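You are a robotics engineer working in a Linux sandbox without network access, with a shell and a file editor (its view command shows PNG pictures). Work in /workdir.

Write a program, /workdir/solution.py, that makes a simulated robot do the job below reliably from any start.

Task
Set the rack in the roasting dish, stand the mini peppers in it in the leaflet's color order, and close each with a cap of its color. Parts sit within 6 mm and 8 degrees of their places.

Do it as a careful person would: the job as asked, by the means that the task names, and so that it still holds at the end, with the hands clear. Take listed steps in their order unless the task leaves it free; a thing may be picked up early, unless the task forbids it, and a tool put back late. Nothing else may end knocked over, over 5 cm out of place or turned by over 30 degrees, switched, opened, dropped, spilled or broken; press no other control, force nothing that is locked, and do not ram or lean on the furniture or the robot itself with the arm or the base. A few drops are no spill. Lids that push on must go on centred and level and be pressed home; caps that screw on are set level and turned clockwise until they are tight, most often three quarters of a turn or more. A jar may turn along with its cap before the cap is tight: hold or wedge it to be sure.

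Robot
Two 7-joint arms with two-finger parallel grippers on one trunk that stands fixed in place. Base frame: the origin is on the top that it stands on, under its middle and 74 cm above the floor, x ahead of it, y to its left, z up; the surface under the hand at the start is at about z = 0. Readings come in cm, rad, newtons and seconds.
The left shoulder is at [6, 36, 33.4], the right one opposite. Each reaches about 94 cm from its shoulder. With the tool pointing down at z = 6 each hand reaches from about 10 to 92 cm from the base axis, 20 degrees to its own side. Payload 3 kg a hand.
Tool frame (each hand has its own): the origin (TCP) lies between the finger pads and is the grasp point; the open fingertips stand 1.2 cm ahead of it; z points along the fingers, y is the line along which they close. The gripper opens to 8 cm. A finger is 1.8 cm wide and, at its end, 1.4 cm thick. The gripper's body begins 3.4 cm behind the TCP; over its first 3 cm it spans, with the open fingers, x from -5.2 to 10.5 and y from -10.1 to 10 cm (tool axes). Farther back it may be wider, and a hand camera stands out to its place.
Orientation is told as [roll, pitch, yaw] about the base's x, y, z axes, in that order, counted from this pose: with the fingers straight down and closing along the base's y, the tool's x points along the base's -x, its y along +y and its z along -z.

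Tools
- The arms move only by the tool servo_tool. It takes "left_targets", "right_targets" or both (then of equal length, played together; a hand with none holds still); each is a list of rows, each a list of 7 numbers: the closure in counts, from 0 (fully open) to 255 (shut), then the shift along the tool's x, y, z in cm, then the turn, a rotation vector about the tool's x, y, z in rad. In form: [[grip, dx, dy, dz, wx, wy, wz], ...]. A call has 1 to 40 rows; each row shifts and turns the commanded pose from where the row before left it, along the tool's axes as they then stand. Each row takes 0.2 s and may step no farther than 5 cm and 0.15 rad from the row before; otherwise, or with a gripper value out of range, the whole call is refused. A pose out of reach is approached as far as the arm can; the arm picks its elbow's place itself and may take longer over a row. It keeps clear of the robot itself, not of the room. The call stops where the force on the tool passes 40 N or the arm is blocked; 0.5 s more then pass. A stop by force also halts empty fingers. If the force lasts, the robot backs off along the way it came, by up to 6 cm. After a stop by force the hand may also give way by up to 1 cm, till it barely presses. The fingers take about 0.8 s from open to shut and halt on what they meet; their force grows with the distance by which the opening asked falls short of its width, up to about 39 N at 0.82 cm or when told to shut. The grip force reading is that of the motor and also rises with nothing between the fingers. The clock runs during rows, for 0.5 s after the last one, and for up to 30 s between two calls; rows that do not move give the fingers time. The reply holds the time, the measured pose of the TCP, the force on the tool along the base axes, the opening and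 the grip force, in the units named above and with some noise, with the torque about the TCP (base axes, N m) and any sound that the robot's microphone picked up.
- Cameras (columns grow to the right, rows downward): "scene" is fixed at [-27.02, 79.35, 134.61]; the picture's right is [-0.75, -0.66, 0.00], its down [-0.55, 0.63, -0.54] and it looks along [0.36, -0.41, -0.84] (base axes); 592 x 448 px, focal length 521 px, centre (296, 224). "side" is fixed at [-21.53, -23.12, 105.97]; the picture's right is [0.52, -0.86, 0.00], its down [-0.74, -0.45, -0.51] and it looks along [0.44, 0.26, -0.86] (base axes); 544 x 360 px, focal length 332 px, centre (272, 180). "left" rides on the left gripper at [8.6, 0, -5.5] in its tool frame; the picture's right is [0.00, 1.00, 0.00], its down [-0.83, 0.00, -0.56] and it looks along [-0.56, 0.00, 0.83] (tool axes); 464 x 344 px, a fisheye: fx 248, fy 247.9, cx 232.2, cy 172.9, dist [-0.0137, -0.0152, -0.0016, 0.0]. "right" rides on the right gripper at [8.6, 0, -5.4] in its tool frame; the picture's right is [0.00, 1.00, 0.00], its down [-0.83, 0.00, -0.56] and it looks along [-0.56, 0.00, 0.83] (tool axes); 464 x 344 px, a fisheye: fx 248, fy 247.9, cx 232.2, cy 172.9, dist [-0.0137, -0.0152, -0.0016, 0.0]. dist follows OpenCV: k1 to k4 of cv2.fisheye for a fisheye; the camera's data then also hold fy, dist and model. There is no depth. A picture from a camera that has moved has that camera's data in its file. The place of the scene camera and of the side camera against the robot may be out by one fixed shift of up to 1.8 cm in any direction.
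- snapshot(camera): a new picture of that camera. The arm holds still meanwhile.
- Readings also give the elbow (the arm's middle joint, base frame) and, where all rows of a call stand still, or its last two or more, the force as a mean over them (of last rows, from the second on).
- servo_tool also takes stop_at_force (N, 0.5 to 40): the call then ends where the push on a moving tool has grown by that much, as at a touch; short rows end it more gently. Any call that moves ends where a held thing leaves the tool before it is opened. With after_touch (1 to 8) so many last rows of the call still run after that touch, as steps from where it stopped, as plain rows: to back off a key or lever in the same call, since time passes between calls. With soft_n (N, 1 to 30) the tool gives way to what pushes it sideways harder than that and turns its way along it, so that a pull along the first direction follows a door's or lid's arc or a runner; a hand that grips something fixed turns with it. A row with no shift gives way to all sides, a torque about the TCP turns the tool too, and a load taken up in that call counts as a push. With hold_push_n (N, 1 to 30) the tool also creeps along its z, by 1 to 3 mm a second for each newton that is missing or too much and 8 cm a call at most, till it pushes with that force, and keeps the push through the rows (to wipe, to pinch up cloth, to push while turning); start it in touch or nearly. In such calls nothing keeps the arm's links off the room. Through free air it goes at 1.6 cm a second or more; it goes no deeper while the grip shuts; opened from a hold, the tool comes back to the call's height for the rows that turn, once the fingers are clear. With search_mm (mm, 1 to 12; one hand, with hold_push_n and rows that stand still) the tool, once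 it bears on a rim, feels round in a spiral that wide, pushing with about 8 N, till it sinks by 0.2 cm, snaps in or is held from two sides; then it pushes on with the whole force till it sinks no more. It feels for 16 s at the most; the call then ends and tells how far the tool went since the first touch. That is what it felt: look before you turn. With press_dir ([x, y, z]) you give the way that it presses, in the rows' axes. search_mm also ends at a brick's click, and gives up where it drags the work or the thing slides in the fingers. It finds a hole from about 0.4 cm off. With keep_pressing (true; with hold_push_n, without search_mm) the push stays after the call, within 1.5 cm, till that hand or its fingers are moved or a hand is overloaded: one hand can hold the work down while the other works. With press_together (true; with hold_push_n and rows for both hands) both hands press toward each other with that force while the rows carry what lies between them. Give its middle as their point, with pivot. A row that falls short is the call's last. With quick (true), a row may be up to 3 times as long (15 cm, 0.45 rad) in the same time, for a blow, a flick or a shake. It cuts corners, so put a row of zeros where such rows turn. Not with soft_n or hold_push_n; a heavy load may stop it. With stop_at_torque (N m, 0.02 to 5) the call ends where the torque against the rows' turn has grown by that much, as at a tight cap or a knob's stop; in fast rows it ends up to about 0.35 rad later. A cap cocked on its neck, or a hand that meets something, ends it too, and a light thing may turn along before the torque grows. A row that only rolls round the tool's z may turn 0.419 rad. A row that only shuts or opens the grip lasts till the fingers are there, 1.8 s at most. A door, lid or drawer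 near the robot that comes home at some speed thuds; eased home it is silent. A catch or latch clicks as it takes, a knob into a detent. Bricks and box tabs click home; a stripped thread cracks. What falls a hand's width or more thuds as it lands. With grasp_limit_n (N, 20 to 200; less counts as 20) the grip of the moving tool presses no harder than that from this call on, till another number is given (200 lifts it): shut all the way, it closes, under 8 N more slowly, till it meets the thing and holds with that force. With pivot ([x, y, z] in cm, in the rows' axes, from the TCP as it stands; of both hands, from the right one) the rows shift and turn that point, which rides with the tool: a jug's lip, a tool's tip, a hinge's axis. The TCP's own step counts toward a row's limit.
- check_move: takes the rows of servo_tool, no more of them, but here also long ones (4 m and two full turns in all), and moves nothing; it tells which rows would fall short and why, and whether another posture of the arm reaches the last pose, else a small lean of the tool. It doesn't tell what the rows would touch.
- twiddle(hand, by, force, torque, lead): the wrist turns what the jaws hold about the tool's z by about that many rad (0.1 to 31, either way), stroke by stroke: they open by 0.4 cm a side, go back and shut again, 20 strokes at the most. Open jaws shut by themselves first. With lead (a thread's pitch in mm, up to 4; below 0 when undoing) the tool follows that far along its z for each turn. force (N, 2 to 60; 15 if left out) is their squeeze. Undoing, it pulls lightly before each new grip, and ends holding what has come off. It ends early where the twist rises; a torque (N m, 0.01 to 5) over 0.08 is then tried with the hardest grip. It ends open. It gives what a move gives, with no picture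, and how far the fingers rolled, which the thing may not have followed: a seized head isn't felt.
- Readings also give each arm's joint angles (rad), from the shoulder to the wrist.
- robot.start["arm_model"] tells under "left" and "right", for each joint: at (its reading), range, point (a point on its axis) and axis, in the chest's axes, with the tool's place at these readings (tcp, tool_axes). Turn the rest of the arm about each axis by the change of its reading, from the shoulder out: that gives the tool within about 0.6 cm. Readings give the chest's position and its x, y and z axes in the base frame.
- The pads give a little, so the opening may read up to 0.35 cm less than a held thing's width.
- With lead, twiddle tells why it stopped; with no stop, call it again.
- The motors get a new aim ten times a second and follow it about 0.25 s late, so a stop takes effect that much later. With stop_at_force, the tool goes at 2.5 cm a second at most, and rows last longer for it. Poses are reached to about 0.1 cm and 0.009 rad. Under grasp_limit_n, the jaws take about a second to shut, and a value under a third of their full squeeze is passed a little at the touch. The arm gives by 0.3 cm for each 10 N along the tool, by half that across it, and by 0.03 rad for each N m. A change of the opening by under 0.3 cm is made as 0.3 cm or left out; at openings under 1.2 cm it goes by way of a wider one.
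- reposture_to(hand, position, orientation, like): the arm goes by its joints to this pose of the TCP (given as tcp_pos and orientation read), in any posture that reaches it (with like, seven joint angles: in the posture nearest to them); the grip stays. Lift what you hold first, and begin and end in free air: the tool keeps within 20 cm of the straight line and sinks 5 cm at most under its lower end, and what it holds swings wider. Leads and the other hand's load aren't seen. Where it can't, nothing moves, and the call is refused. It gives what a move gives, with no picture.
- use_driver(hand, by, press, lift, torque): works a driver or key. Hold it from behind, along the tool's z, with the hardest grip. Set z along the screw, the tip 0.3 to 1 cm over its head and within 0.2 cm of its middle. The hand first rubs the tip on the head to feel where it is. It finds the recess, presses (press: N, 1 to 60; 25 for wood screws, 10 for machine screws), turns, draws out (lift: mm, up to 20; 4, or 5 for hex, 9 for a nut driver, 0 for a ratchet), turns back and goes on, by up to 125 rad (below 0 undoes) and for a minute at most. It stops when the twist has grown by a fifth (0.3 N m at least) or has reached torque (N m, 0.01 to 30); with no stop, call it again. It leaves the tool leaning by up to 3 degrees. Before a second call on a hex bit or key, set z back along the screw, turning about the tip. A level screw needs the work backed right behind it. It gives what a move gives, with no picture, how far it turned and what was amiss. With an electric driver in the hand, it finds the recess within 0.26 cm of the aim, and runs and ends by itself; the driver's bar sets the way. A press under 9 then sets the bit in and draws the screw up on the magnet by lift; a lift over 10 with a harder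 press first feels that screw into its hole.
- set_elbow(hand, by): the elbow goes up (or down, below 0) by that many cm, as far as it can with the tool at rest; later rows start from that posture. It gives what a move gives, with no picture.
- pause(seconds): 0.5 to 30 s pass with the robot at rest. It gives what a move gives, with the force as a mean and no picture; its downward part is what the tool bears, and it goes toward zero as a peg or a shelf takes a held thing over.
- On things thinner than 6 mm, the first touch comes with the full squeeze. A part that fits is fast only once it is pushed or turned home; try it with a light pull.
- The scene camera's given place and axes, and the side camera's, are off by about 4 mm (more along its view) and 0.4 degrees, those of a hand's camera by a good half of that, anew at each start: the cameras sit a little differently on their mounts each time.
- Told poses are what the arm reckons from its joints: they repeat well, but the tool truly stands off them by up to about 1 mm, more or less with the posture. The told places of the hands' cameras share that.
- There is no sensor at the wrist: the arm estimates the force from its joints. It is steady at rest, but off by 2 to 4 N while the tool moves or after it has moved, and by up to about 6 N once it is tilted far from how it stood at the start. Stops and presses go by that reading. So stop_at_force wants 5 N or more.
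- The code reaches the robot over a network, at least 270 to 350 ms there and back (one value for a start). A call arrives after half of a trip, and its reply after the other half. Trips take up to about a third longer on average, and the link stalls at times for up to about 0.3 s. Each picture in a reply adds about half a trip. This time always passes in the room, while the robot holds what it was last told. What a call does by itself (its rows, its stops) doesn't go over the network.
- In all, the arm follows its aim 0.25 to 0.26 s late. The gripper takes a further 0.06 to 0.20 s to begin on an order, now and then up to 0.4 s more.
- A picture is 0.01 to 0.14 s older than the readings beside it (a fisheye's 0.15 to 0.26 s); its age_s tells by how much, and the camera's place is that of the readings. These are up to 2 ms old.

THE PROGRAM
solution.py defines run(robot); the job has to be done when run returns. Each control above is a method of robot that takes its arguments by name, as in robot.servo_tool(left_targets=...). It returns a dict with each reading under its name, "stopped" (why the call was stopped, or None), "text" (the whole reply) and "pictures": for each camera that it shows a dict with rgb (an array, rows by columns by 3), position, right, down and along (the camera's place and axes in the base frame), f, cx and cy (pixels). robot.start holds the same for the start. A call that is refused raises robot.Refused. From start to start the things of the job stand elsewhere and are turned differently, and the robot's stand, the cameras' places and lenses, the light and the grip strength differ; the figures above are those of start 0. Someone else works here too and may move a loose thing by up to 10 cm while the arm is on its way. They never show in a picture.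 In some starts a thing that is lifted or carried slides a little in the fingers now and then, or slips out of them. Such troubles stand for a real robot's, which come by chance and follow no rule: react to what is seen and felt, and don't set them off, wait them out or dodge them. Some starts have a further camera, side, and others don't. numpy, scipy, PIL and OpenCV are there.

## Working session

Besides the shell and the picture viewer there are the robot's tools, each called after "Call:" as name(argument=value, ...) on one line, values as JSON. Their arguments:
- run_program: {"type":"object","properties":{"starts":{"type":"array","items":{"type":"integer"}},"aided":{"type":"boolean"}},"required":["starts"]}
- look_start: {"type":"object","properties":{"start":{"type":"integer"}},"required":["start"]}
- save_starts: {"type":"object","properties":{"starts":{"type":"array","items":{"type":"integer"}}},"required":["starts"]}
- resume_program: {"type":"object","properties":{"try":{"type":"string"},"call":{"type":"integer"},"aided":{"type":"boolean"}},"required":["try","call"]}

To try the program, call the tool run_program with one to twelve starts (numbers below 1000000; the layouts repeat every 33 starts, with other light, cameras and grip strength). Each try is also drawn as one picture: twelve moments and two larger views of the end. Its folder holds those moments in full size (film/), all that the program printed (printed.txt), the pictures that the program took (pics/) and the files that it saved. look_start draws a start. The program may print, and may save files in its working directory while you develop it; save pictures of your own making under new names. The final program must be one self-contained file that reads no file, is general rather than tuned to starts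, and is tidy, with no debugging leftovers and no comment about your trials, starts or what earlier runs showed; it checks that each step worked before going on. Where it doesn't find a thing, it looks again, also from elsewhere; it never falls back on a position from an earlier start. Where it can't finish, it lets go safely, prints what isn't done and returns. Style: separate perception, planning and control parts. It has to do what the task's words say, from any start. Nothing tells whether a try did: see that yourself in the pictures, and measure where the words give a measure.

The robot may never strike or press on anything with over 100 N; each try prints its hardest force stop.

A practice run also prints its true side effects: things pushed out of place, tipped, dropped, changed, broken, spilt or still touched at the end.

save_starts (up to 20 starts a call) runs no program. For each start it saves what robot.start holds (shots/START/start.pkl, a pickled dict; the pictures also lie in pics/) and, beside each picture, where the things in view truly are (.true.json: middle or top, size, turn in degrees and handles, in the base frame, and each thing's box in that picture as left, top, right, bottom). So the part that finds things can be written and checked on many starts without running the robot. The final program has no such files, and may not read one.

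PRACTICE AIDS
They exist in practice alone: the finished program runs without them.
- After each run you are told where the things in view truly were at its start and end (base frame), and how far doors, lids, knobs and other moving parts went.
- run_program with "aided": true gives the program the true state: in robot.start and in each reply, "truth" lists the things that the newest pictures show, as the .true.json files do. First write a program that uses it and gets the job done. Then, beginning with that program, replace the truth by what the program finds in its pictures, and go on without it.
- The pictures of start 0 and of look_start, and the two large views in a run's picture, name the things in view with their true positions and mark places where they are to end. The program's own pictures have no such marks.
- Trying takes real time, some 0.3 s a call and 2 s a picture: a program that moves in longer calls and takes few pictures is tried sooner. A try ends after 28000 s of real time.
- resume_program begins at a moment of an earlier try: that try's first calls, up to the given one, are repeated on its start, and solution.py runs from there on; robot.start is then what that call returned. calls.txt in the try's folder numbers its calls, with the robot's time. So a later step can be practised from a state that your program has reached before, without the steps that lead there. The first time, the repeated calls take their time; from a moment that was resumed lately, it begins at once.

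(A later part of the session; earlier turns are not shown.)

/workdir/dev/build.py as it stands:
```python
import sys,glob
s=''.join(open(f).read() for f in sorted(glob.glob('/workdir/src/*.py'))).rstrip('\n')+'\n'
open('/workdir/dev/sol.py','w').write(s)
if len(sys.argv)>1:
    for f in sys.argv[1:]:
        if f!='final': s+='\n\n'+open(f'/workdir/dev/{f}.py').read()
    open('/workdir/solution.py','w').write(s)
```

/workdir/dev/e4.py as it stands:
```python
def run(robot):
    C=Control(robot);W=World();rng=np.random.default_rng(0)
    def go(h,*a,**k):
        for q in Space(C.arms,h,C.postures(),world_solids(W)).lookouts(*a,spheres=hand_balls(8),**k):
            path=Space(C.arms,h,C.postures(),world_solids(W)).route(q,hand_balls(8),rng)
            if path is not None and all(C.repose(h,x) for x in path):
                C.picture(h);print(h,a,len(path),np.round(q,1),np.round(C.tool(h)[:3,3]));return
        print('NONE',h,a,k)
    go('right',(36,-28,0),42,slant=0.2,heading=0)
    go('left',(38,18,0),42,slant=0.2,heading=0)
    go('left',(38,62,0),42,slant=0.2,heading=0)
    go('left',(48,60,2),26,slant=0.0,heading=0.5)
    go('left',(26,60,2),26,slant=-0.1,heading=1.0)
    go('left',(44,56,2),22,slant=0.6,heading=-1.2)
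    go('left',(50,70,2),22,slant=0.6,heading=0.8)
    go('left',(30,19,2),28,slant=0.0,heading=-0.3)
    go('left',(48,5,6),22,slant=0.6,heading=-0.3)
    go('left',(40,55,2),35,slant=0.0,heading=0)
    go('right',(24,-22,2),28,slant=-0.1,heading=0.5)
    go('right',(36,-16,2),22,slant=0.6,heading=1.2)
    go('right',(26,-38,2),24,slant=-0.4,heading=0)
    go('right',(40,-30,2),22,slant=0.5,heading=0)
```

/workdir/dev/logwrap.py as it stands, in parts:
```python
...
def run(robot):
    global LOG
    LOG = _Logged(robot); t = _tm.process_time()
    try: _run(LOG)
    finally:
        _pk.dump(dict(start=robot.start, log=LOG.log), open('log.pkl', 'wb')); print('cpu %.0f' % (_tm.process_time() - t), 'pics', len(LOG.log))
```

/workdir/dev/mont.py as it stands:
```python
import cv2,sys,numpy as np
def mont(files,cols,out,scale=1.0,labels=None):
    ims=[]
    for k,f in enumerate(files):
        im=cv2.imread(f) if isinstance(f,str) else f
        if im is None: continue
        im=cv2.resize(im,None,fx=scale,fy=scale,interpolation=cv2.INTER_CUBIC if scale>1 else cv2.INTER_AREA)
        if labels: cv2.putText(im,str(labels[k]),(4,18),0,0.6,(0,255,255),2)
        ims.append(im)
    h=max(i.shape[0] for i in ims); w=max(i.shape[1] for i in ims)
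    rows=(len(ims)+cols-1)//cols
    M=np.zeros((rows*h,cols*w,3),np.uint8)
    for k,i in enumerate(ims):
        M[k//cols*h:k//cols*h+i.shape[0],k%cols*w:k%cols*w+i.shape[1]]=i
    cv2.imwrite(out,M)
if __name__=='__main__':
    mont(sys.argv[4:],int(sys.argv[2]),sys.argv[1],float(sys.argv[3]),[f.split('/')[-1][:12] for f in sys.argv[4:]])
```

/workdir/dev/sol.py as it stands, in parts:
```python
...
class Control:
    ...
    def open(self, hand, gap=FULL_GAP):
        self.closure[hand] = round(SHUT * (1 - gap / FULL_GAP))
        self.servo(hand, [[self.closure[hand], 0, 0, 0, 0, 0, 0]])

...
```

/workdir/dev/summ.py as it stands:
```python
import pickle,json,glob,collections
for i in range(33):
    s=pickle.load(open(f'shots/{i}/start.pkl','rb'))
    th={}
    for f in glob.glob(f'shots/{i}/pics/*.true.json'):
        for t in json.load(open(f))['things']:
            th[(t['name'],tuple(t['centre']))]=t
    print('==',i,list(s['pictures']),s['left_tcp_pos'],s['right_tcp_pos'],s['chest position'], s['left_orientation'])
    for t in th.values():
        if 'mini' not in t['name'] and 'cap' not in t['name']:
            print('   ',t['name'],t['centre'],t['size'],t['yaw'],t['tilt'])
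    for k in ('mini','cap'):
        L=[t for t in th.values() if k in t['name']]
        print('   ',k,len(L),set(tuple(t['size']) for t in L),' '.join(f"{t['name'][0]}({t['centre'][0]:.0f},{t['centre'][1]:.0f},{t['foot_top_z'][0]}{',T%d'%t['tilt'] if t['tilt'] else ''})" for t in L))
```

View /workdir/view/b.png

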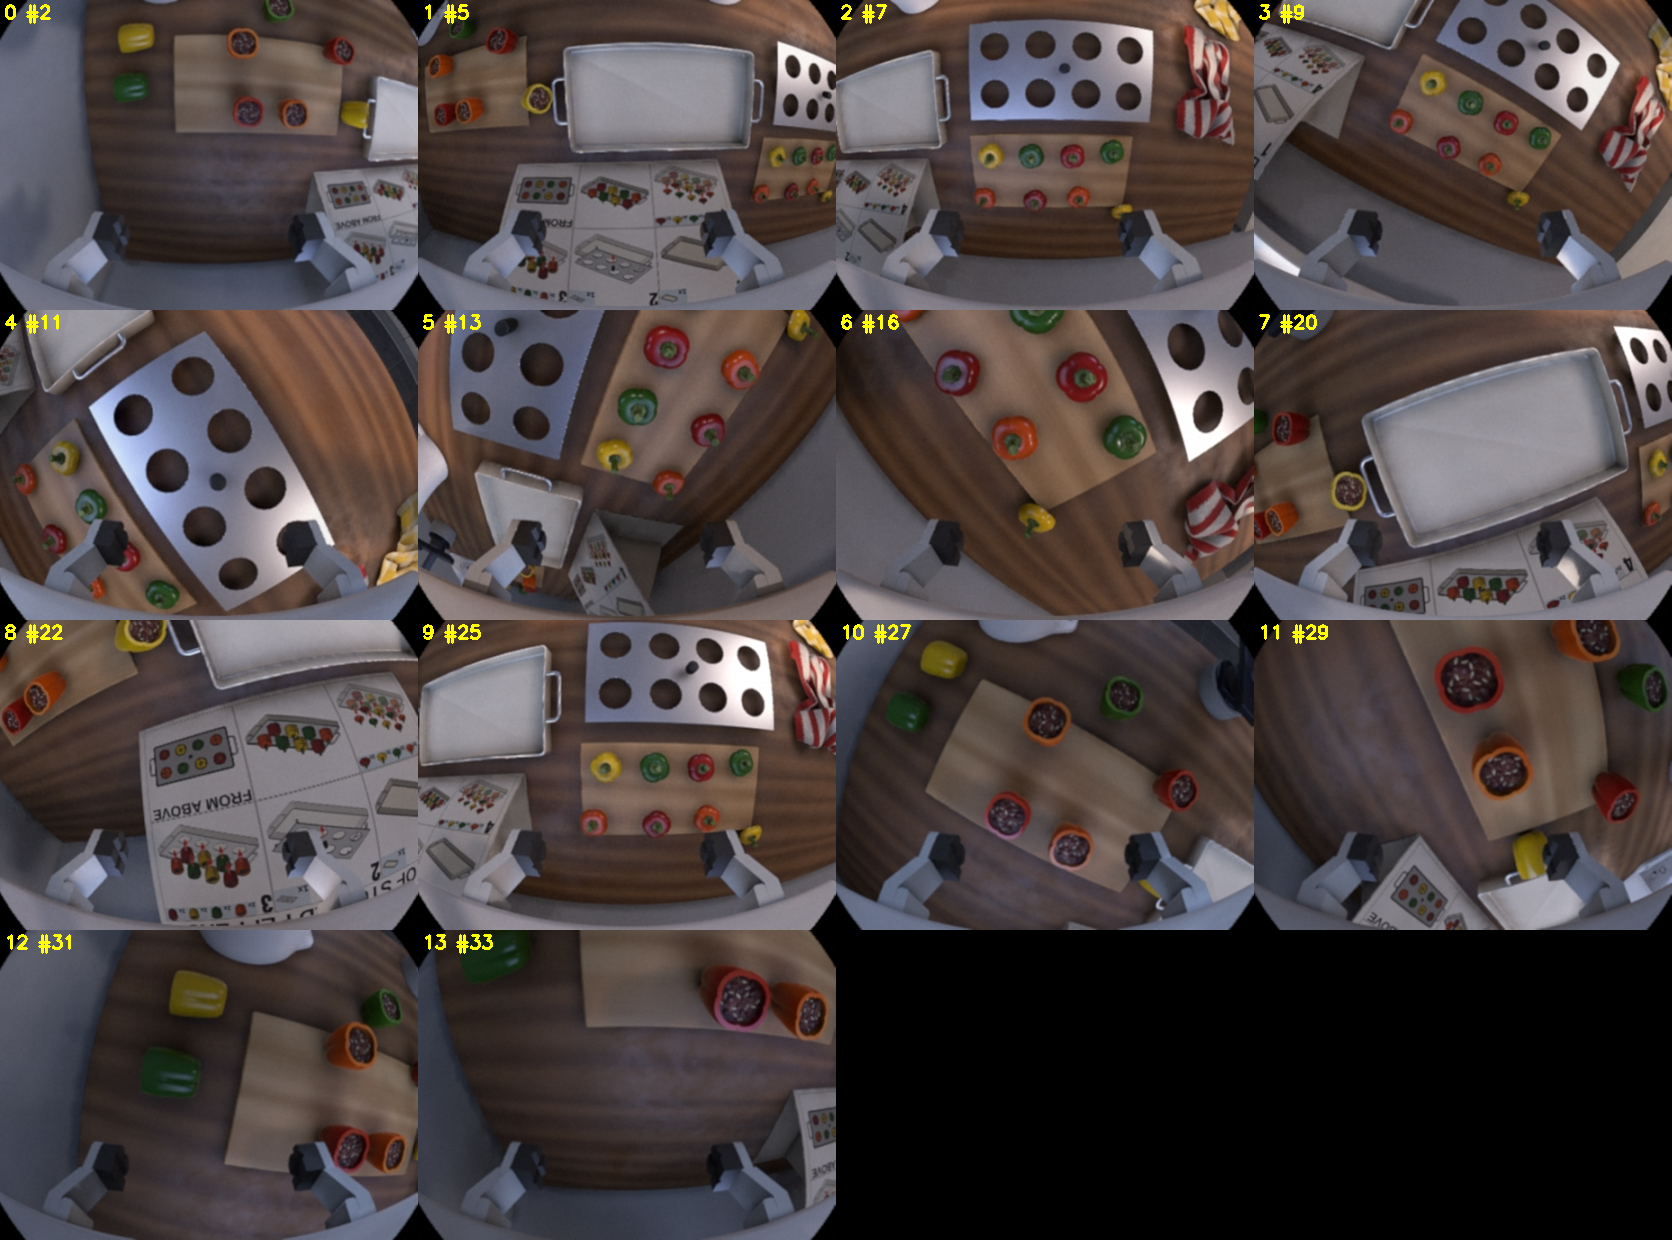

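View /workdir/view/a.png

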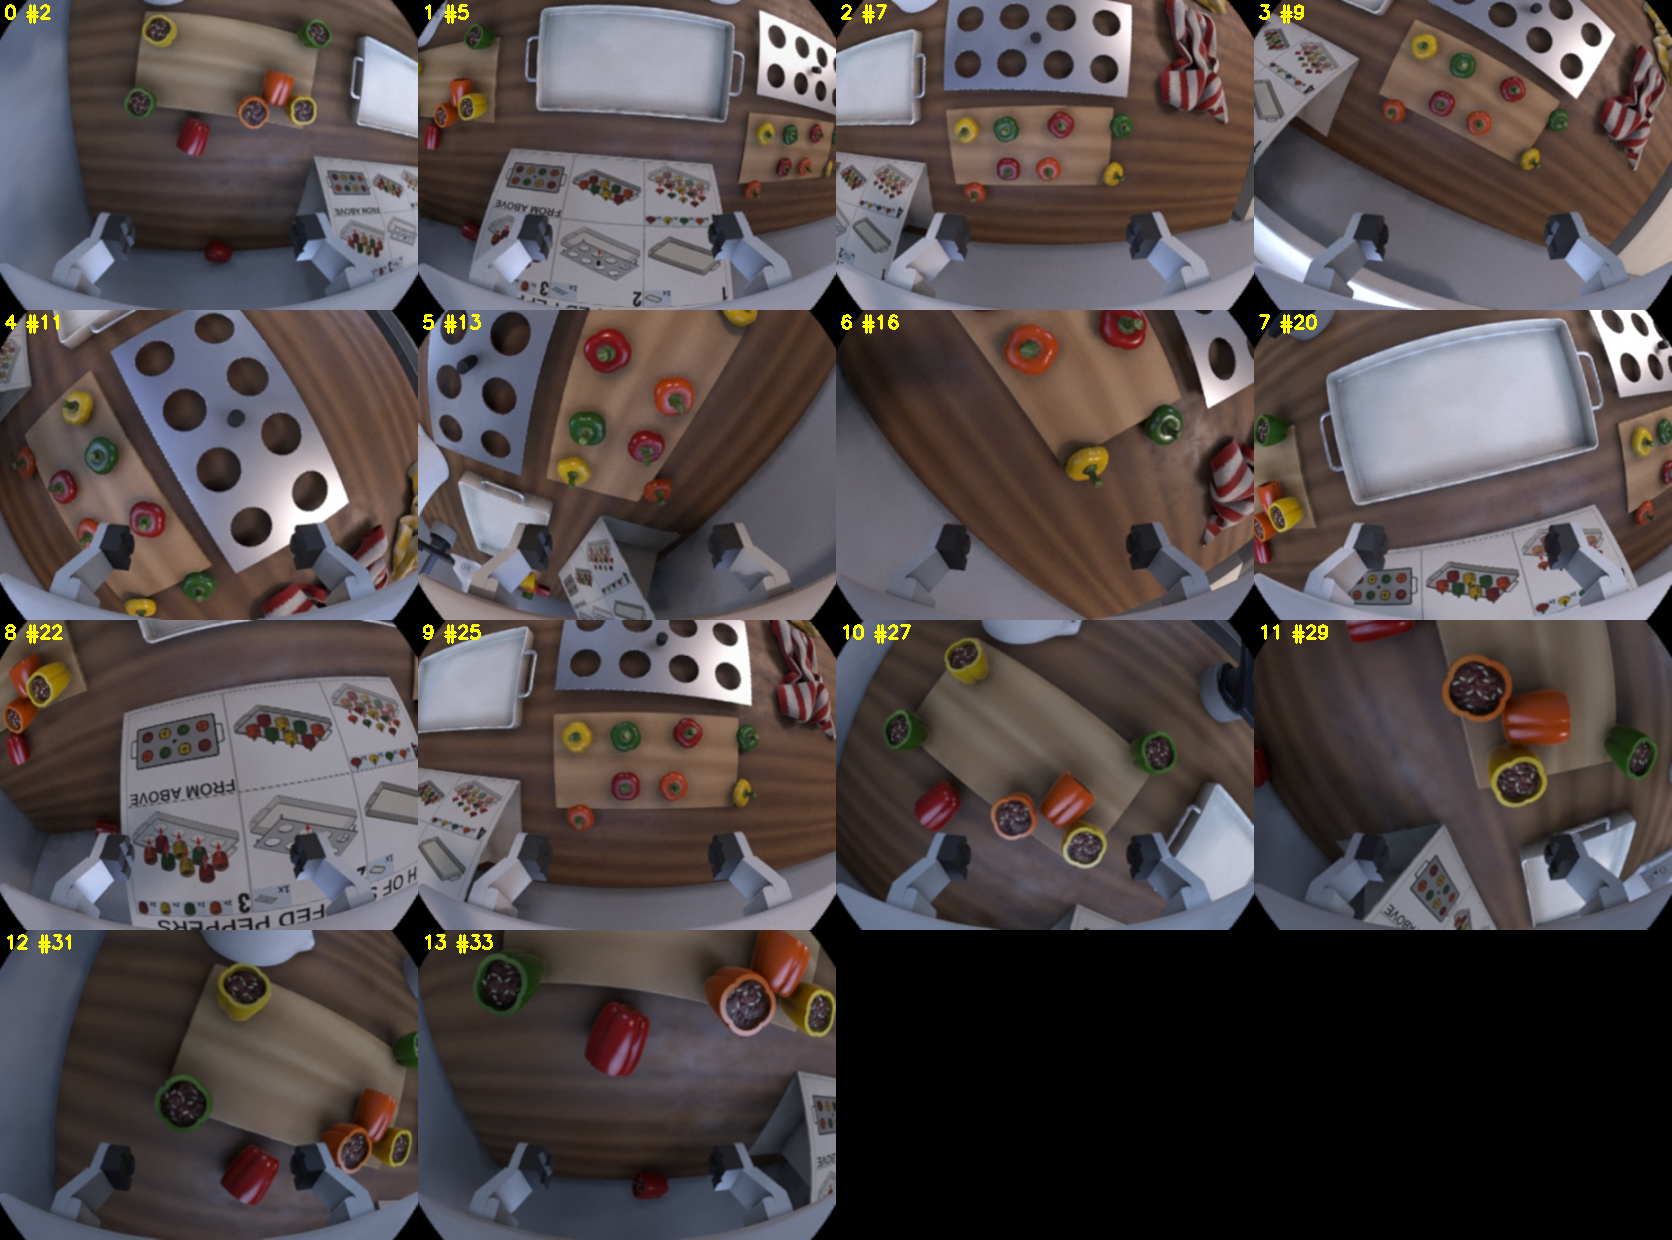

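```bash
cd /workdir && sed -i 's/C.picture(h);print(h,a,len(path),np.round(q,1),np.round(C.tool(h)\[:3,3\]));return/C.picture(h);return/' dev/e4.py && python3 dev/build.py e4 logwrap && python3 dev/summ.py | grep -E '^==|mini' | sed 's/\[.*//' | paste - - | sed 's/{(5.2, 5.2, 5.6)}//' | cut -c1-200
```

```text
== 0 	    mini 7 {(5.2, 5.1, 5.6)} r(25,-19,1.0) y(35,-10,1.0) g(37,-34,1.0) o(22,-12,1.0) o(33,-19,1.0) g(15,-26,0.0) y(21,-39,1.0)
== 1 	    mini 7 {(5.2, 5.1, 5.6)} r(16,-25,0.0) y(34,-8,1.0) g(36,-36,1.0) o(25,-9,1.0) o(34,-18,1.0) g(16,-16,0.0) y(25,-41,0.0)
== 2 	    mini 7 {(5.2, 5.1, 5.6)} r(16,-18,0.0) y(34,-2,1.0) g(32,-32,1.0) o(24,-16,1.0) o(34,-14,1.0) g(23,-5,1.0) y(23,-41,-0.5,T85)
== 3 	    mini 7 {(5.2, 5.1, 5.6)} r(25,-22,1.0) y(29,-10,1.0) g(44,-39,-1.1,T85) o(17,-25,0.0) o(34,-20,1.0) g(16,-11,0.0) y(21,-37,1.0)
== 4 	    mini 7 {(5.2, 5.1, 5.6)} r(21,-4,1.0) y(33,2,-1.4,T43) g(29,-41,-1.1,T85) o(22,-23,1.0) o(33,-14,1.0) g(15,-16,0.0) y(20,-40,-1.5,T85)
== 5 	    mini 7 {(5.2, 5.1, 5.6)} r(12,-18,0.0) y(28,-5,1.0) g(31,-30,1.0) o(20,-12,1.0) o(28,-13,1.0) g(11,-4,0.0) y(18,-32,1.0)
== 6 	    mini 7 {(5.2, 5.1, 5.6)} r(16,-16,0.0) y(44,-17,-1.1,T85) g(28,-46,-1.1,T85) o(25,-21,1.0) o(45,-37,-1.5,T85) g(16,-24,0.0) y(21,-38,1.0)
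== 7 	    mini 7 {(5.2, 5.1, 5.6)} r(24,-13,1.0) y(38,-5,1.0) g(46,-31,-0.5,T85) o(15,-22,-1.1,T85) o(35,-15,1.0) g(19,-5,0.0) y(31,-32,1.0)
== 8 	    mini 7 {(5.2, 5.1, 5.6)} r(15,-16,0.0) y(33,-8,1.0) g(37,-36,1.0) o(25,-24,1.0) o(34,-18,1.0) g(22,-8,1.0) y(23,-38,1.0)
== 9 	    mini 7 {(5.2, 5.1, 5.6)} r(25,-18,1.0) y(36,-7,1.0) g(26,-26,1.0) o(16,-18,0.0) o(40,-19,0.0) g(20,-8,1.0) y(32,-37,1.0)
== 10 	    mini 7 {(5.2, 5.1, 5.6)} r(15,-27,0.0) y(38,-9,1.0) g(38,-41,0.0) o(25,-23,1.0) o(34,-19,1.0) g(15,-12,0.0) y(23,-36,1.0)
== 11 	    mini 7 {(5.2, 5.1, 5.6)} r(24,-16,1.0) y(35,-7,1.0) g(45,-38,-1.1,T85) o(25,-26,1.0) o(33,-18,1.0) g(20,-8,1.0) y(20,-42,0.0)
== 12 	    mini 7 {(5.2, 5.1, 5.6)} r(17,-8,0.0) y(28,-9,1.0) g(35,-46,-1.5,T85) o(25,-26,1.0) o(37,-18,1.0) g(16,-22,0.0) y(21,-37,1.0)
== 13 	    mini 7 {(5.2, 5.1, 5.6)} r(16,-2,1.0) y(24,-4,1.0) g(40,-35,-1.5,T85) o(20,-22,1.0) o(41,-11,-1.5,T85) g(11,-16,0.0) y(20,-30,1.0)
== 14 	    mini 7 {(5.2, 5.1, 5.6)} r(22,-18,1.0) y(30,-10,1.0) g(44,-35,-0.5,T85) o(18,-25,0.0) o(33,-18,1.0) g(15,-14,0.0) y(28,-36,1.0)
== 15 	    mini 7 {(5.2, 5.1, 5.6)} r(25,-18,1.0) y(36,-10,1.0) g(43,-34,-0.5,T85) o(23,-10,1.0) o(37,-18,1.0) g(16,-11,0.0) y(23,-35,1.0)
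== 16 	    mini 7 {(5.2, 5.1, 5.6)} r(10,-4,0.0) y(29,-1,1.0) g(29,-32,1.0) o(10,-18,0.0) o(33,-10,1.0) g(20,-5,1.0) y(20,-29,1.0)
== 17 	    mini 7 {(5.2, 5.1, 5.6)} r(67,-26,-0.5,T85) y(32,-13,1.0) g(31,-39,1.0) o(29,-17,0.5,T85) o(33,-21,1.0) g(19,-10,1.0) y(20,-36,1.0)
== 18 	    mini 7 {(5.2, 5.1, 5.6)} r(25,-18,1.0) y(45,-12,-0.5,T85) g(45,-34,-1.1,T85) o(23,-26,1.0) o(33,-18,1.0) g(15,-12,0.0) y(24,-37,1.0)
== 19 	    mini 7 {(5.2, 5.1, 5.6)} r(18,-42,0.0) y(37,-19,1.0) g(26,-39,1.0) o(15,-24,0.0) o(31,-52,0.0) g(24,-26,1.0) y(14,-52,-1.5,T85)
== 20 	    mini 7 {(5.2, 5.1, 5.6)} r(20,-13,1.0) y(30,-10,1.0) g(40,-28,-1.1,T85) o(13,-13,0.0) o(33,-19,1.0) g(17,-4,1.0) y(21,-41,-1.5,T85)
== 21 	    mini 7 {(5.2, 5.1, 5.6)} r(16,-23,0.0) y(37,-11,1.0) g(34,-38,1.0) o(15,-15,0.0) o(33,-18,1.0) g(25,-19,1.0) y(20,-36,1.0)
== 22 	    mini 7 {(5.2, 5.1, 5.6)} r(25,-27,1.0) y(36,-13,1.0) g(34,-40,1.0) o(16,-28,0.0) o(34,-21,1.0) g(15,-17,0.0) y(21,-38,1.0)
== 23 	    mini 7 {(5.2, 5.1, 5.6)} r(15,-17,0.0) y(33,-10,1.0) g(31,-46,-1.1,T85) o(25,-26,1.0) o(33,-18,1.0) g(25,-7,1.0) y(22,-36,1.0)
== 24 	    mini 7 {(5.2, 5.1, 5.6)} r(15,-27,0.0) y(33,-10,1.0) g(37,-46,-1.1,T85) o(24,-25,1.0) o(32,-20,1.0) g(16,-13,0.0) y(28,-38,1.0)
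== 25 	    mini 7 {(5.2, 5.1, 5.6)} r(16,-28,0.0) y(36,-14,1.0) g(34,-41,1.0) o(25,-32,1.0) o(33,-24,1.0) g(18,-14,0.0) y(27,-49,-0.5,T85)
== 26 	    mini 7 {(5.2, 5.1, 5.6)} r(11,-17,0.0) y(29,-2,1.0) g(33,-31,1.0) o(18,-11,1.0) o(28,-14,1.0) g(15,-3,1.0) y(19,-40,-0.5,T85)
== 27 	    mini 7 {(5.2, 5.1, 5.6)} r(25,-11,1.0) y(38,-6,1.0) g(37,-45,-1.5,T85) o(25,-26,1.0) o(36,-15,1.0) g(16,-22,0.0) y(22,-38,1.0)
== 28 	    mini 7 {(5.2, 5.1, 5.6)} r(20,-14,1.0) y(39,-3,-1.5,T85) g(30,-32,1.0) o(11,-10,0.0) o(28,-14,1.0) g(20,-6,1.0) y(19,-26,1.0)
== 29 	    mini 7 {(5.2, 5.1, 5.6)} r(24,-20,1.0) y(44,-10,-1.5,T85) g(32,-47,-1.5,T85) o(24,-28,1.0) o(44,-20,-1.1,T85) y(21,-40,1.0) r(36,-32,1.0)
== 30 	    mini 7 {(5.2, 5.1, 5.6)} r(16,-21,0.0) y(44,-8,-1.1,T85) g(45,-18,-1.1,T85) o(25,-26,1.0) o(29,-16,1.0) g(21,-7,1.0) y(21,-38,1.0)
== 31 	    mini 7 {(5.2, 5.1, 5.6)} r(14,-17,-1.1,T85) y(28,-10,1.0) g(36,-37,1.0) o(25,-26,1.0) o(40,-15,0.0) g(15,-9,0.0) y(27,-46,-1.1,T85)
== 32 	    mini 7 {(5.2, 5.1, 5.6)} r(14,-23,0.0) y(32,-8,1.0) g(33,-42,0.0) o(22,-24,1.0) o(30,-19,1.0) g(21,-8,1.0) y(23,-38,1.0)
```

Call:
run_program(starts=[0,1,9,12,19,23,28,31], aided=true)

```text
start 0: the program ran to its end; ended at 48 s after 32 calls; force stops 0; side effects: none; picture: runs/008_start0/film.png
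truly, at the start (base frame, cm): cream roasting dish middle [31.3, 18.9, 1.7], turned -91.0 degrees; steel pepper rack middle [27.3, 58.1, 2.5], turned -85.0 degrees; red mini pepper middle [24.8, -18.7, 3.8], turned -89.0 degrees; red pepper cap middle [53.9, 53.3, 2.9], turned 147.0 degrees; yellow mini pepper middle [34.7, -10.2, 3.8], turned 155.0 degrees; yellow pepper cap middle [44.0, 46.9, 2.9], turned -50.0 degrees; green mini pepper middle [37.3, -34.4, 3.8], turned 124.0 degrees; green pepper cap middle [43.7, 72.6, 2.9], turned -56.0 degrees; orange mini pepper middle [22.3, -12.1, 3.8], turned 2.0 degrees; orange pepper cap middle [55.5, 60.7, 2.9], turned -96.0 degrees; orange mini pepper middle [33.4, -18.6, 3.8], turned 11.0 degrees; orange pepper cap middle [57.8, 45.7, 2.1], turned 12.0 degrees; green mini pepper middle [15.2, -26.5, 2.8], turned 71.0 degrees; green pepper cap middle [44.0, 54.6, 2.9], turned 110.0 degrees; yellow mini pepper middle [20.7, -39.0, 3.8], turned -52.0 degrees; yellow pepper cap middle [55.5, 70.0, 2.9], turned 175.0 degrees
truly, at the end (base frame, cm): cream roasting dish middle [31.3, 18.9, 1.7], turned -91.0 degrees; steel pepper rack middle [27.3, 58.1, 2.5], turned -85.0 degrees; red mini pepper middle [24.8, -18.7, 3.8], turned -89.0 degrees; red pepper cap middle [53.9, 53.3, 2.9], turned 147.0 degrees; yellow mini pepper middle [34.7, -10.2, 3.8], turned 155.0 degrees; yellow pepper cap middle [44.0, 46.9, 2.9], turned -50.0 degrees; green mini pepper middle [37.3, -34.4, 3.8], turned 124.0 degrees; green pepper cap middle [43.7, 72.6, 2.9], turned -56.0 degrees; orange mini pepper middle [22.3, -12.1, 3.8], turned 2.0 degrees; orange pepper cap middle [55.5, 60.7, 2.9], turned -96.0 degrees; orange mini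 pepper middle [33.4, -18.6, 3.8], turned 11.0 degrees; orange pepper cap middle [57.8, 45.7, 2.1], turned 12.0 degrees; green mini pepper middle [15.2, -26.5, 2.8], turned 71.0 degrees; green pepper cap middle [44.0, 54.6, 2.9], turned 110.0 degrees; yellow mini pepper middle [20.7, -39.0, 3.8], turned -52.0 degrees; yellow pepper cap middle [55.5, 70.0, 2.9], turned 175.0 degrees
cpu 1 pics 14

start 1: the program ran to its end; ended at 52 s after 33 calls; force stops 0; side effects: none; picture: runs/008_start1/film.png
truly, at the start (base frame, cm): cream roasting dish middle [32.4, 17.1, 1.7], turned -93.0 degrees; steel pepper rack middle [27.6, 57.0, 2.5], turned -86.0 degrees; red mini pepper middle [15.7, -24.7, 2.8], turned 54.0 degrees; red pepper cap middle [52.0, 54.6, 2.9], turned -90.0 degrees; yellow mini pepper middle [34.4, -8.4, 3.8], turned 14.0 degrees; yellow pepper cap middle [43.9, 43.0, 2.9], turned 8.0 degrees; green mini pepper middle [35.7, -35.6, 3.8], turned 37.0 degrees; green pepper cap middle [44.0, 70.1, 2.9], turned -10.0 degrees; orange mini pepper middle [25.2, -9.1, 3.8], turned 112.0 degrees; orange pepper cap middle [54.4, 61.3, 2.9], turned 10.0 degrees; orange mini pepper middle [33.7, -18.3, 3.8], turned 9.0 degrees; orange pepper cap middle [55.3, 47.4, 2.9], turned 20.0 degrees; green mini pepper middle [15.9, -16.2, 2.8], turned -25.0 degrees; green pepper cap middle [43.3, 51.9, 2.9], turned 18.0 degrees; yellow mini pepper middle [25.2, -41.0, 2.8], turned 36.0 degrees; yellow pepper cap middle [53.7, 76.2, 2.3], turned 42.0 degrees
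truly, at the end (base frame, cm): cream roasting dish middle [32.4, 17.1, 1.7], turned -93.0 degrees; steel pepper rack middle [27.6, 57.0, 2.5], turned -86.0 degrees; red mini pepper middle [15.7, -24.7, 2.8], turned 54.0 degrees; red pepper cap middle [52.0, 54.6, 2.9], turned -90.0 degrees; yellow mini pepper middle [34.4, -8.4, 3.8], turned 14.0 degrees; yellow pepper cap middle [43.9, 43.0, 2.9], turned 8.0 degrees; green mini pepper middle [35.7, -35.6, 3.8], turned 37.0 degrees; green pepper cap middle [44.0, 70.1, 2.9], turned -10.0 degrees; orange mini pepper middle [25.2, -9.1, 3.8], turned 112.0 degrees; orange pepper cap middle [54.4, 61.3, 2.9], turned 10.0 degrees; orange mini pepper middle [33.7, -18.3, 3.8], turned 9.0 degrees; orange pepper cap middle [55.3, 47.4, 2.9], turned 20.0 degrees; green mini pepper middle [15.9, -16.2, 2.8], turned -25.0 degrees; green pepper cap middle [43.3, 51.9, 2.9], turned 18.0 degrees; yellow mini pepper middle [25.2, -41.0, 2.8], turned 36.0 degrees; yellow pepper cap middle [53.7, 76.2, 2.3], turned 42.0 degrees
cpu 1 pics 14

start 9: the program ran to its end; ended at 47 s after 33 calls; force stops 0; side effects: none; picture: runs/008_start9/film.png
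truly, at the start (base frame, cm): cream roasting dish middle [32.5, 18.3, 1.7], turned -87.0 degrees; steel pepper rack middle [27.9, 57.6, 2.5], turned -93.0 degrees; red mini pepper middle [24.7, -18.5, 3.8], turned -90.0 degrees; red pepper cap middle [57.8, 54.0, 2.1], turned -12.0 degrees; yellow mini pepper middle [35.8, -6.9, 3.8], turned -98.0 degrees; yellow pepper cap middle [42.7, 45.5, 2.9], turned -63.0 degrees; green mini pepper middle [25.7, -26.3, 3.8], turned 84.0 degrees; green pepper cap middle [46.5, 73.1, 2.9], turned -160.0 degrees; orange mini pepper middle [16.0, -17.8, 2.8], turned -97.0 degrees; orange pepper cap middle [52.0, 62.4, 2.9], turned 30.0 degrees; orange mini pepper middle [40.2, -19.3, 2.8], turned 81.0 degrees; orange pepper cap middle [54.8, 44.7, 2.9], turned -121.0 degrees; green mini pepper middle [20.2, -7.8, 3.8], turned 165.0 degrees; green pepper cap middle [46.3, 53.8, 2.9], turned -71.0 degrees; yellow mini pepper middle [32.0, -36.6, 3.8], turned 77.0 degrees; yellow pepper cap middle [55.4, 76.1, 2.3], turned -78.0 degrees
truly, at the end (base frame, cm): cream roasting dish middle [32.5, 18.3, 1.7], turned -87.0 degrees; steel pepper rack middle [27.9, 57.6, 2.5], turned -93.0 degrees; red mini pepper middle [24.7, -18.5, 3.8], turned -90.0 degrees; red pepper cap middle [57.8, 54.0, 2.1], turned -12.0 degrees; yellow mini pepper middle [35.8, -6.9, 3.8], turned -98.0 degrees; yellow pepper cap middle [42.7, 45.5, 2.9], turned -63.0 degrees; green mini pepper middle [25.7, -26.3, 3.8], turned 84.0 degrees; green pepper cap middle [46.5, 73.1, 2.9], turned -160.0 degrees; orange mini pepper middle [16.0, -17.8, 2.8], turned -97.0 degrees; orange pepper cap middle [52.0, 62.4, 2.9], turned 30.0 degrees; orange mini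 pepper middle [40.2, -19.3, 2.8], turned 81.0 degrees; orange pepper cap middle [54.8, 44.7, 2.9], turned -121.0 degrees; green mini pepper middle [20.2, -7.8, 3.8], turned 165.0 degrees; green pepper cap middle [46.3, 53.8, 2.9], turned -71.0 degrees; yellow mini pepper middle [32.0, -36.6, 3.8], turned 77.0 degrees; yellow pepper cap middle [55.4, 76.1, 2.3], turned -78.0 degrees
cpu 1 pics 14

start 12: the program ran to its end; ended at 47 s after 32 calls; force stops 0; side effects: none; picture: runs/008_start12/film.png
truly, at the start (base frame, cm): cream roasting dish middle [31.4, 15.9, 1.7], turned -89.0 degrees; steel pepper rack middle [27.5, 56.1, 2.5], turned -84.0 degrees; red mini pepper middle [17.3, -8.1, 2.8], turned -91.0 degrees; red pepper cap middle [52.9, 53.5, 2.9], turned -91.0 degrees; yellow mini pepper middle [28.4, -8.8, 3.8], turned 6.0 degrees; yellow pepper cap middle [44.8, 46.0, 2.9], turned -51.0 degrees; green mini pepper middle [35.0, -46.1, 2.3], turned -174.0 degrees; green pepper cap middle [45.4, 69.3, 2.9], turned -11.0 degrees; orange mini pepper middle [24.7, -26.5, 3.8], turned -15.0 degrees; orange pepper cap middle [55.4, 62.6, 2.9], turned -92.0 degrees; orange mini pepper middle [37.0, -18.3, 3.8], turned 10.0 degrees; orange pepper cap middle [52.7, 45.8, 2.9], turned 69.0 degrees; green mini pepper middle [16.1, -22.2, 2.8], turned -62.0 degrees; green pepper cap middle [45.0, 53.7, 2.9], turned 109.0 degrees; yellow mini pepper middle [21.4, -36.6, 3.8], turned 21.0 degrees; yellow pepper cap middle [55.9, 75.2, 2.1], turned -56.0 degrees
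truly, at the end (base frame, cm): cream roasting dish middle [31.4, 15.9, 1.7], turned -89.0 degrees; steel pepper rack middle [27.5, 56.1, 2.5], turned -84.0 degrees; red mini pepper middle [17.3, -8.1, 2.8], turned -91.0 degrees; red pepper cap middle [52.9, 53.5, 2.9], turned -91.0 degrees; yellow mini pepper middle [28.4, -8.8, 3.8], turned 6.0 degrees; yellow pepper cap middle [44.8, 46.0, 2.9], turned -51.0 degrees; green mini pepper middle [35.0, -46.1, 2.3], turned -174.0 degrees; green pepper cap middle [45.4, 69.3, 2.9], turned -11.0 degrees; orange mini pepper middle [24.7, -26.5, 3.8], turned -15.0 degrees; orange pepper cap middle [55.4, 62.6, 2.9], turned -92.0 degrees; orange mini pepper middle [37.0, -18.3, 3.8], turned 10.0 degrees; orange pepper cap middle [52.7, 45.8, 2.9], turned 69.0 degrees; green mini pepper middle [16.1, -22.2, 2.8], turned -62.0 degrees; green pepper cap middle [45.0, 53.7, 2.9], turned 109.0 degrees; yellow mini pepper middle [21.4, -36.6, 3.8], turned 21.0 degrees; yellow pepper cap middle [55.9, 75.2, 2.1], turned -56.0 degrees
cpu 1 pics 14

start 19: the program ran to its end; ended at 48 s after 32 calls; force stops 0; side effects: none; picture: runs/008_start19/film.png
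truly, at the start (base frame, cm): cream roasting dish middle [30.6, 7.1, 1.7], turned -95.0 degrees; steel pepper rack middle [28.0, 50.4, 2.5], turned -91.0 degrees; red mini pepper middle [17.7, -42.5, 2.8], turned -170.0 degrees; red pepper cap middle [51.6, 46.0, 2.9], turned -91.0 degrees; yellow mini pepper middle [36.9, -19.4, 3.8], turned -35.0 degrees; yellow pepper cap middle [43.6, 38.3, 2.9], turned -51.0 degrees; green mini pepper middle [25.5, -39.0, 3.8], turned -5.0 degrees; green pepper cap middle [43.4, 67.6, 2.3], turned 80.0 degrees; orange mini pepper middle [14.9, -24.2, 2.8], turned 75.0 degrees; orange pepper cap middle [57.5, 54.7, 2.3], turned 170.0 degrees; orange mini pepper middle [30.8, -51.5, 2.8], turned 139.0 degrees; orange pepper cap middle [54.8, 36.9, 2.9], turned 47.0 degrees; green mini pepper middle [24.2, -26.3, 3.8], turned -13.0 degrees; green pepper cap middle [43.7, 46.1, 2.9], turned 109.0 degrees; yellow mini pepper middle [13.8, -52.4, 2.3], turned 113.0 degrees; yellow pepper cap middle [57.9, 64.2, 2.1], turned 66.0 degrees
truly, at the end (base frame, cm): cream roasting dish middle [30.6, 7.1, 1.7], turned -95.0 degrees; steel pepper rack middle [28.0, 50.4, 2.5], turned -91.0 degrees; red mini pepper middle [17.7, -42.5, 2.8], turned -170.0 degrees; red pepper cap middle [51.6, 46.0, 2.9], turned -91.0 degrees; yellow mini pepper middle [36.9, -19.4, 3.8], turned -35.0 degrees; yellow pepper cap middle [43.6, 38.3, 2.9], turned -51.0 degrees; green mini pepper middle [25.5, -39.0, 3.8], turned -5.0 degrees; green pepper cap middle [43.4, 67.6, 2.3], turned 80.0 degrees; orange mini pepper middle [14.9, -24.2, 2.8], turned 75.0 degrees; orange pepper cap middle [57.5, 54.7, 2.3], turned 170.0 degrees; orange mini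 pepper middle [30.8, -51.5, 2.8], turned 139.0 degrees; orange pepper cap middle [54.8, 36.9, 2.9], turned 47.0 degrees; green mini pepper middle [24.2, -26.3, 3.8], turned -13.0 degrees; green pepper cap middle [43.7, 46.1, 2.9], turned 109.0 degrees; yellow mini pepper middle [13.8, -52.4, 2.3], turned 113.0 degrees; yellow pepper cap middle [57.9, 64.2, 2.1], turned 66.0 degrees
cpu 1 pics 14

start 23: the program ran to its end; ended at 50 s after 32 calls; force stops 0; side effects: none; picture: runs/008_start23/film.png
truly, at the start (base frame, cm): cream roasting dish middle [30.5, 18.0, 1.7], turned -89.0 degrees; steel pepper rack middle [27.2, 59.1, 2.5], turned -86.0 degrees; red mini pepper middle [14.9, -16.9, 2.8], turned 62.0 degrees; red pepper cap middle [52.0, 54.6, 2.9], turned -90.0 degrees; yellow mini pepper middle [33.3, -10.5, 3.8], turned -65.0 degrees; yellow pepper cap middle [44.0, 46.9, 2.9], turned -50.0 degrees; green mini pepper middle [31.0, -45.8, 2.3], turned 20.0 degrees; green pepper cap middle [42.6, 71.7, 2.9], turned 51.0 degrees; orange mini pepper middle [24.7, -26.5, 3.8], turned -15.0 degrees; orange pepper cap middle [52.0, 62.4, 2.9], turned 30.0 degrees; orange mini pepper middle [33.3, -18.5, 3.8], turned 10.0 degrees; orange pepper cap middle [54.8, 43.7, 2.9], turned 147.0 degrees; green mini pepper middle [25.2, -7.2, 3.8], turned -159.0 degrees; green pepper cap middle [44.0, 54.6, 2.9], turned 110.0 degrees; yellow mini pepper middle [21.5, -36.4, 3.8], turned -63.0 degrees; yellow pepper cap middle [54.9, 76.3, 2.1], turned -135.0 degrees
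truly, at the end (base frame, cm): cream roasting dish middle [30.5, 18.0, 1.7], turned -89.0 degrees; steel pepper rack middle [27.2, 59.1, 2.5], turned -86.0 degrees; red mini pepper middle [14.9, -16.9, 2.8], turned 62.0 degrees; red pepper cap middle [52.0, 54.6, 2.9], turned -90.0 degrees; yellow mini pepper middle [33.3, -10.5, 3.8], turned -65.0 degrees; yellow pepper cap middle [44.0, 46.9, 2.9], turned -50.0 degrees; green mini pepper middle [31.0, -45.8, 2.3], turned 20.0 degrees; green pepper cap middle [42.6, 71.7, 2.9], turned 51.0 degrees; orange mini pepper middle [24.7, -26.5, 3.8], turned -15.0 degrees; orange pepper cap middle [52.0, 62.4, 2.9], turned 30.0 degrees; orange mini pepper middle [33.3, -18.5, 3.8], turned 10.0 degrees; orange pepper cap middle [54.8, 43.7, 2.9], turned 147.0 degrees; green mini pepper middle [25.2, -7.2, 3.8], turned -159.0 degrees; green pepper cap middle [44.0, 54.6, 2.9], turned 110.0 degrees; yellow mini pepper middle [21.5, -36.4, 3.8], turned -63.0 degrees; yellow pepper cap middle [54.9, 76.3, 2.1], turned -135.0 degrees
cpu 1 pics 14

start 28: the program ran to its end; ended at 46 s after 33 calls; force stops 0; side effects: none; picture: runs/008_start28/film.png
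truly, at the start (base frame, cm): cream roasting dish middle [25.5, 23.0, 1.7], turned -90.0 degrees; steel pepper rack middle [22.4, 64.0, 2.5], turned -95.0 degrees; red mini pepper middle [19.7, -13.5, 3.8], turned -90.0 degrees; red pepper cap middle [47.7, 58.5, 2.9], turned -175.0 degrees; yellow mini pepper middle [38.8, -3.2, 2.3], turned -102.0 degrees; yellow pepper cap middle [41.0, 50.8, 2.9], turned 162.0 degrees; green mini pepper middle [30.4, -31.7, 3.8], turned 37.0 degrees; green pepper cap middle [38.2, 81.1, 2.3], turned 64.0 degrees; orange mini pepper middle [11.0, -10.1, 2.8], turned 98.0 degrees; orange pepper cap middle [47.0, 67.4, 2.9], turned 30.0 degrees; orange mini pepper middle [28.3, -13.5, 3.8], turned 10.0 degrees; orange pepper cap middle [52.6, 50.6, 2.3], turned 97.0 degrees; green mini pepper middle [19.7, -5.5, 3.8], turned 35.0 degrees; green pepper cap middle [39.0, 59.6, 2.9], turned 110.0 degrees; yellow mini pepper middle [19.3, -26.2, 3.8], turned 146.0 degrees; yellow pepper cap middle [48.0, 77.6, 2.9], turned -8.0 degrees
truly, at the end (base frame, cm): cream roasting dish middle [25.5, 23.0, 1.7], turned -90.0 degrees; steel pepper rack middle [22.4, 64.0, 2.5], turned -95.0 degrees; red mini pepper middle [19.7, -13.5, 3.8], turned -90.0 degrees; red pepper cap middle [47.7, 58.5, 2.9], turned -175.0 degrees; yellow mini pepper middle [38.8, -3.2, 2.3], turned -102.0 degrees; yellow pepper cap middle [41.0, 50.8, 2.9], turned 162.0 degrees; green mini pepper middle [30.4, -31.7, 3.8], turned 37.0 degrees; green pepper cap middle [38.2, 81.1, 2.3], turned 64.0 degrees; orange mini pepper middle [11.0, -10.1, 2.8], turned 98.0 degrees; orange pepper cap middle [47.0, 67.4, 2.9], turned 30.0 degrees; orange mini pepper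 middle [28.3, -13.5, 3.8], turned 10.0 degrees; orange pepper cap middle [52.6, 50.6, 2.3], turned 97.0 degrees; green mini pepper middle [19.7, -5.5, 3.8], turned 35.0 degrees; green pepper cap middle [39.0, 59.6, 2.9], turned 110.0 degrees; yellow mini pepper middle [19.3, -26.2, 3.8], turned 146.0 degrees; yellow pepper cap middle [48.0, 77.6, 2.9], turned -8.0 degrees
cpu 1 pics 14

start 31: the program ran to its end; ended at 48 s after 33 calls; force stops 0; side effects: none; picture: runs/008_start31/film.png
truly, at the start (base frame, cm): cream roasting dish middle [31.8, 16.6, 1.7], turned -85.0 degrees; steel pepper rack middle [27.6, 63.3, 2.5], turned -86.0 degrees; red mini pepper middle [13.5, -17.1, 2.3], turned -103.0 degrees; red pepper cap middle [54.1, 54.9, 2.9], turned 169.0 degrees; yellow mini pepper middle [28.0, -10.0, 3.8], turned -83.0 degrees; yellow pepper cap middle [44.0, 46.9, 2.9], turned -50.0 degrees; green mini pepper middle [35.8, -36.6, 3.8], turned -151.0 degrees; green pepper cap middle [48.9, 76.3, 2.1], turned 173.0 degrees; orange mini pepper middle [24.7, -26.5, 3.8], turned -15.0 degrees; orange pepper cap middle [57.8, 63.8, 2.1], turned 31.0 degrees; orange mini pepper middle [40.3, -15.0, 2.8], turned -67.0 degrees; orange pepper cap middle [51.9, 46.9, 2.9], turned 70.0 degrees; green mini pepper middle [14.8, -8.6, 2.8], turned 171.0 degrees; green pepper cap middle [44.0, 54.6, 2.9], turned 110.0 degrees; yellow mini pepper middle [26.9, -45.7, 2.3], turned -25.0 degrees; yellow pepper cap middle [57.2, 75.7, 2.3], turned 25.0 degrees
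truly, at the end (base frame, cm): cream roasting dish middle [31.8, 16.6, 1.7], turned -85.0 degrees; steel pepper rack middle [27.6, 63.3, 2.5], turned -86.0 degrees; red mini pepper middle [13.5, -17.1, 2.3], turned -103.0 degrees; red pepper cap middle [54.1, 54.9, 2.9], turned 169.0 degrees; yellow mini pepper middle [28.0, -10.0, 3.8], turned -83.0 degrees; yellow pepper cap middle [44.0, 46.9, 2.9], turned -50.0 degrees; green mini pepper middle [35.8, -36.6, 3.8], turned -151.0 degrees; green pepper cap middle [48.9, 76.3, 2.1], turned 173.0 degrees; orange mini pepper middle [24.7, -26.5, 3.8], turned -15.0 degrees; orange pepper cap middle [57.8, 63.8, 2.1], turned 31.0 degrees; orange mini pepper middle [40.3, -15.0, 2.8], turned -67.0 degrees; orange pepper cap middle [51.9, 46.9, 2.9], turned 70.0 degrees; green mini pepper middle [14.8, -8.6, 2.8], turned 171.0 degrees; green pepper cap middle [44.0, 54.6, 2.9], turned 110.0 degrees; yellow mini pepper middle [26.9, -45.7, 2.3], turned -25.0 degrees; yellow pepper cap middle [57.2, 75.7, 2.3], turned 25.0 degrees
cpu 1 pics 14
```

```bash
cd /workdir && cat > dev/data.py <<'EOF'
import sys,pickle,glob,json,numpy as np,cv2
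sys.path.insert(0,'/workdir/dev')
from mont import mont
RUNS=['007_start4','007_start17']+['008_start%d'%i for i in (0,1,9,12,19,23,28,31)]
def load(run):
    D=pickle.load(open(f'/workdir/runs/{run}/log.pkl','rb'))
    return D['start'],[dict(tag=t,hand=c,pic=r['pictures'][c],truth=r.get('truth'),state=r.get('state')) for t,c,r in D['log']]
def truth(run):
    i=int(run.split('start')[1])%33;th={}
    for f in glob.glob(f'/workdir/shots/{i}/pics/*.true.json'):
        for t in json.load(open(f))['things']: th[(t['name'],tuple(t['centre']))]=t
    return list(th.values())
def bgr(p): return np.ascontiguousarray(p['rgb'][:,:,::-1])
EOF
python3 - <<'EOF'
import sys;sys.path.insert(0,'/workdir/dev')
from data import *
ims=[];lab=[]
for r in RUNS[2:]:
    s,L=load(r)
    for k in (10,3):
        ims.append(bgr(L[k]['pic']));lab.append(r[4:])
mont(ims,4,'/workdir/view/a.png',0.95,lab)
print(L[0]['truth'][0] if isinstance(L[0]['truth'],list) else L[0]['truth'].keys())
print({k:v for k,v in L[0]['pic'].items() if k!='rgb'})
EOF
```

```text
{'name': 'cream roasting dish', 'centre': [31.8, 16.6, 1.7], 'size': [40.4, 19.0, 3.4], 'yaw': -85.0, 'tilt': 0, 'foot_top_z': [0.0, 3.4]}
{'position': array([ 27.62, -28.01,  41.12]), 'right': array([ 0.0045,  1.    , -0.0041]), 'down': array([ 0.9411, -0.0028,  0.3381]), 'along': array([ 0.338 , -0.0053, -0.9411]), 'f': 248.0, 'cx': 232.2, 'cy': 172.9, 'fy': 247.9, 'dist': array([-0.0137, -0.0152, -0.0016,  0.    ]), 'model': 'fisheye', 'age_s': 0.189}
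```

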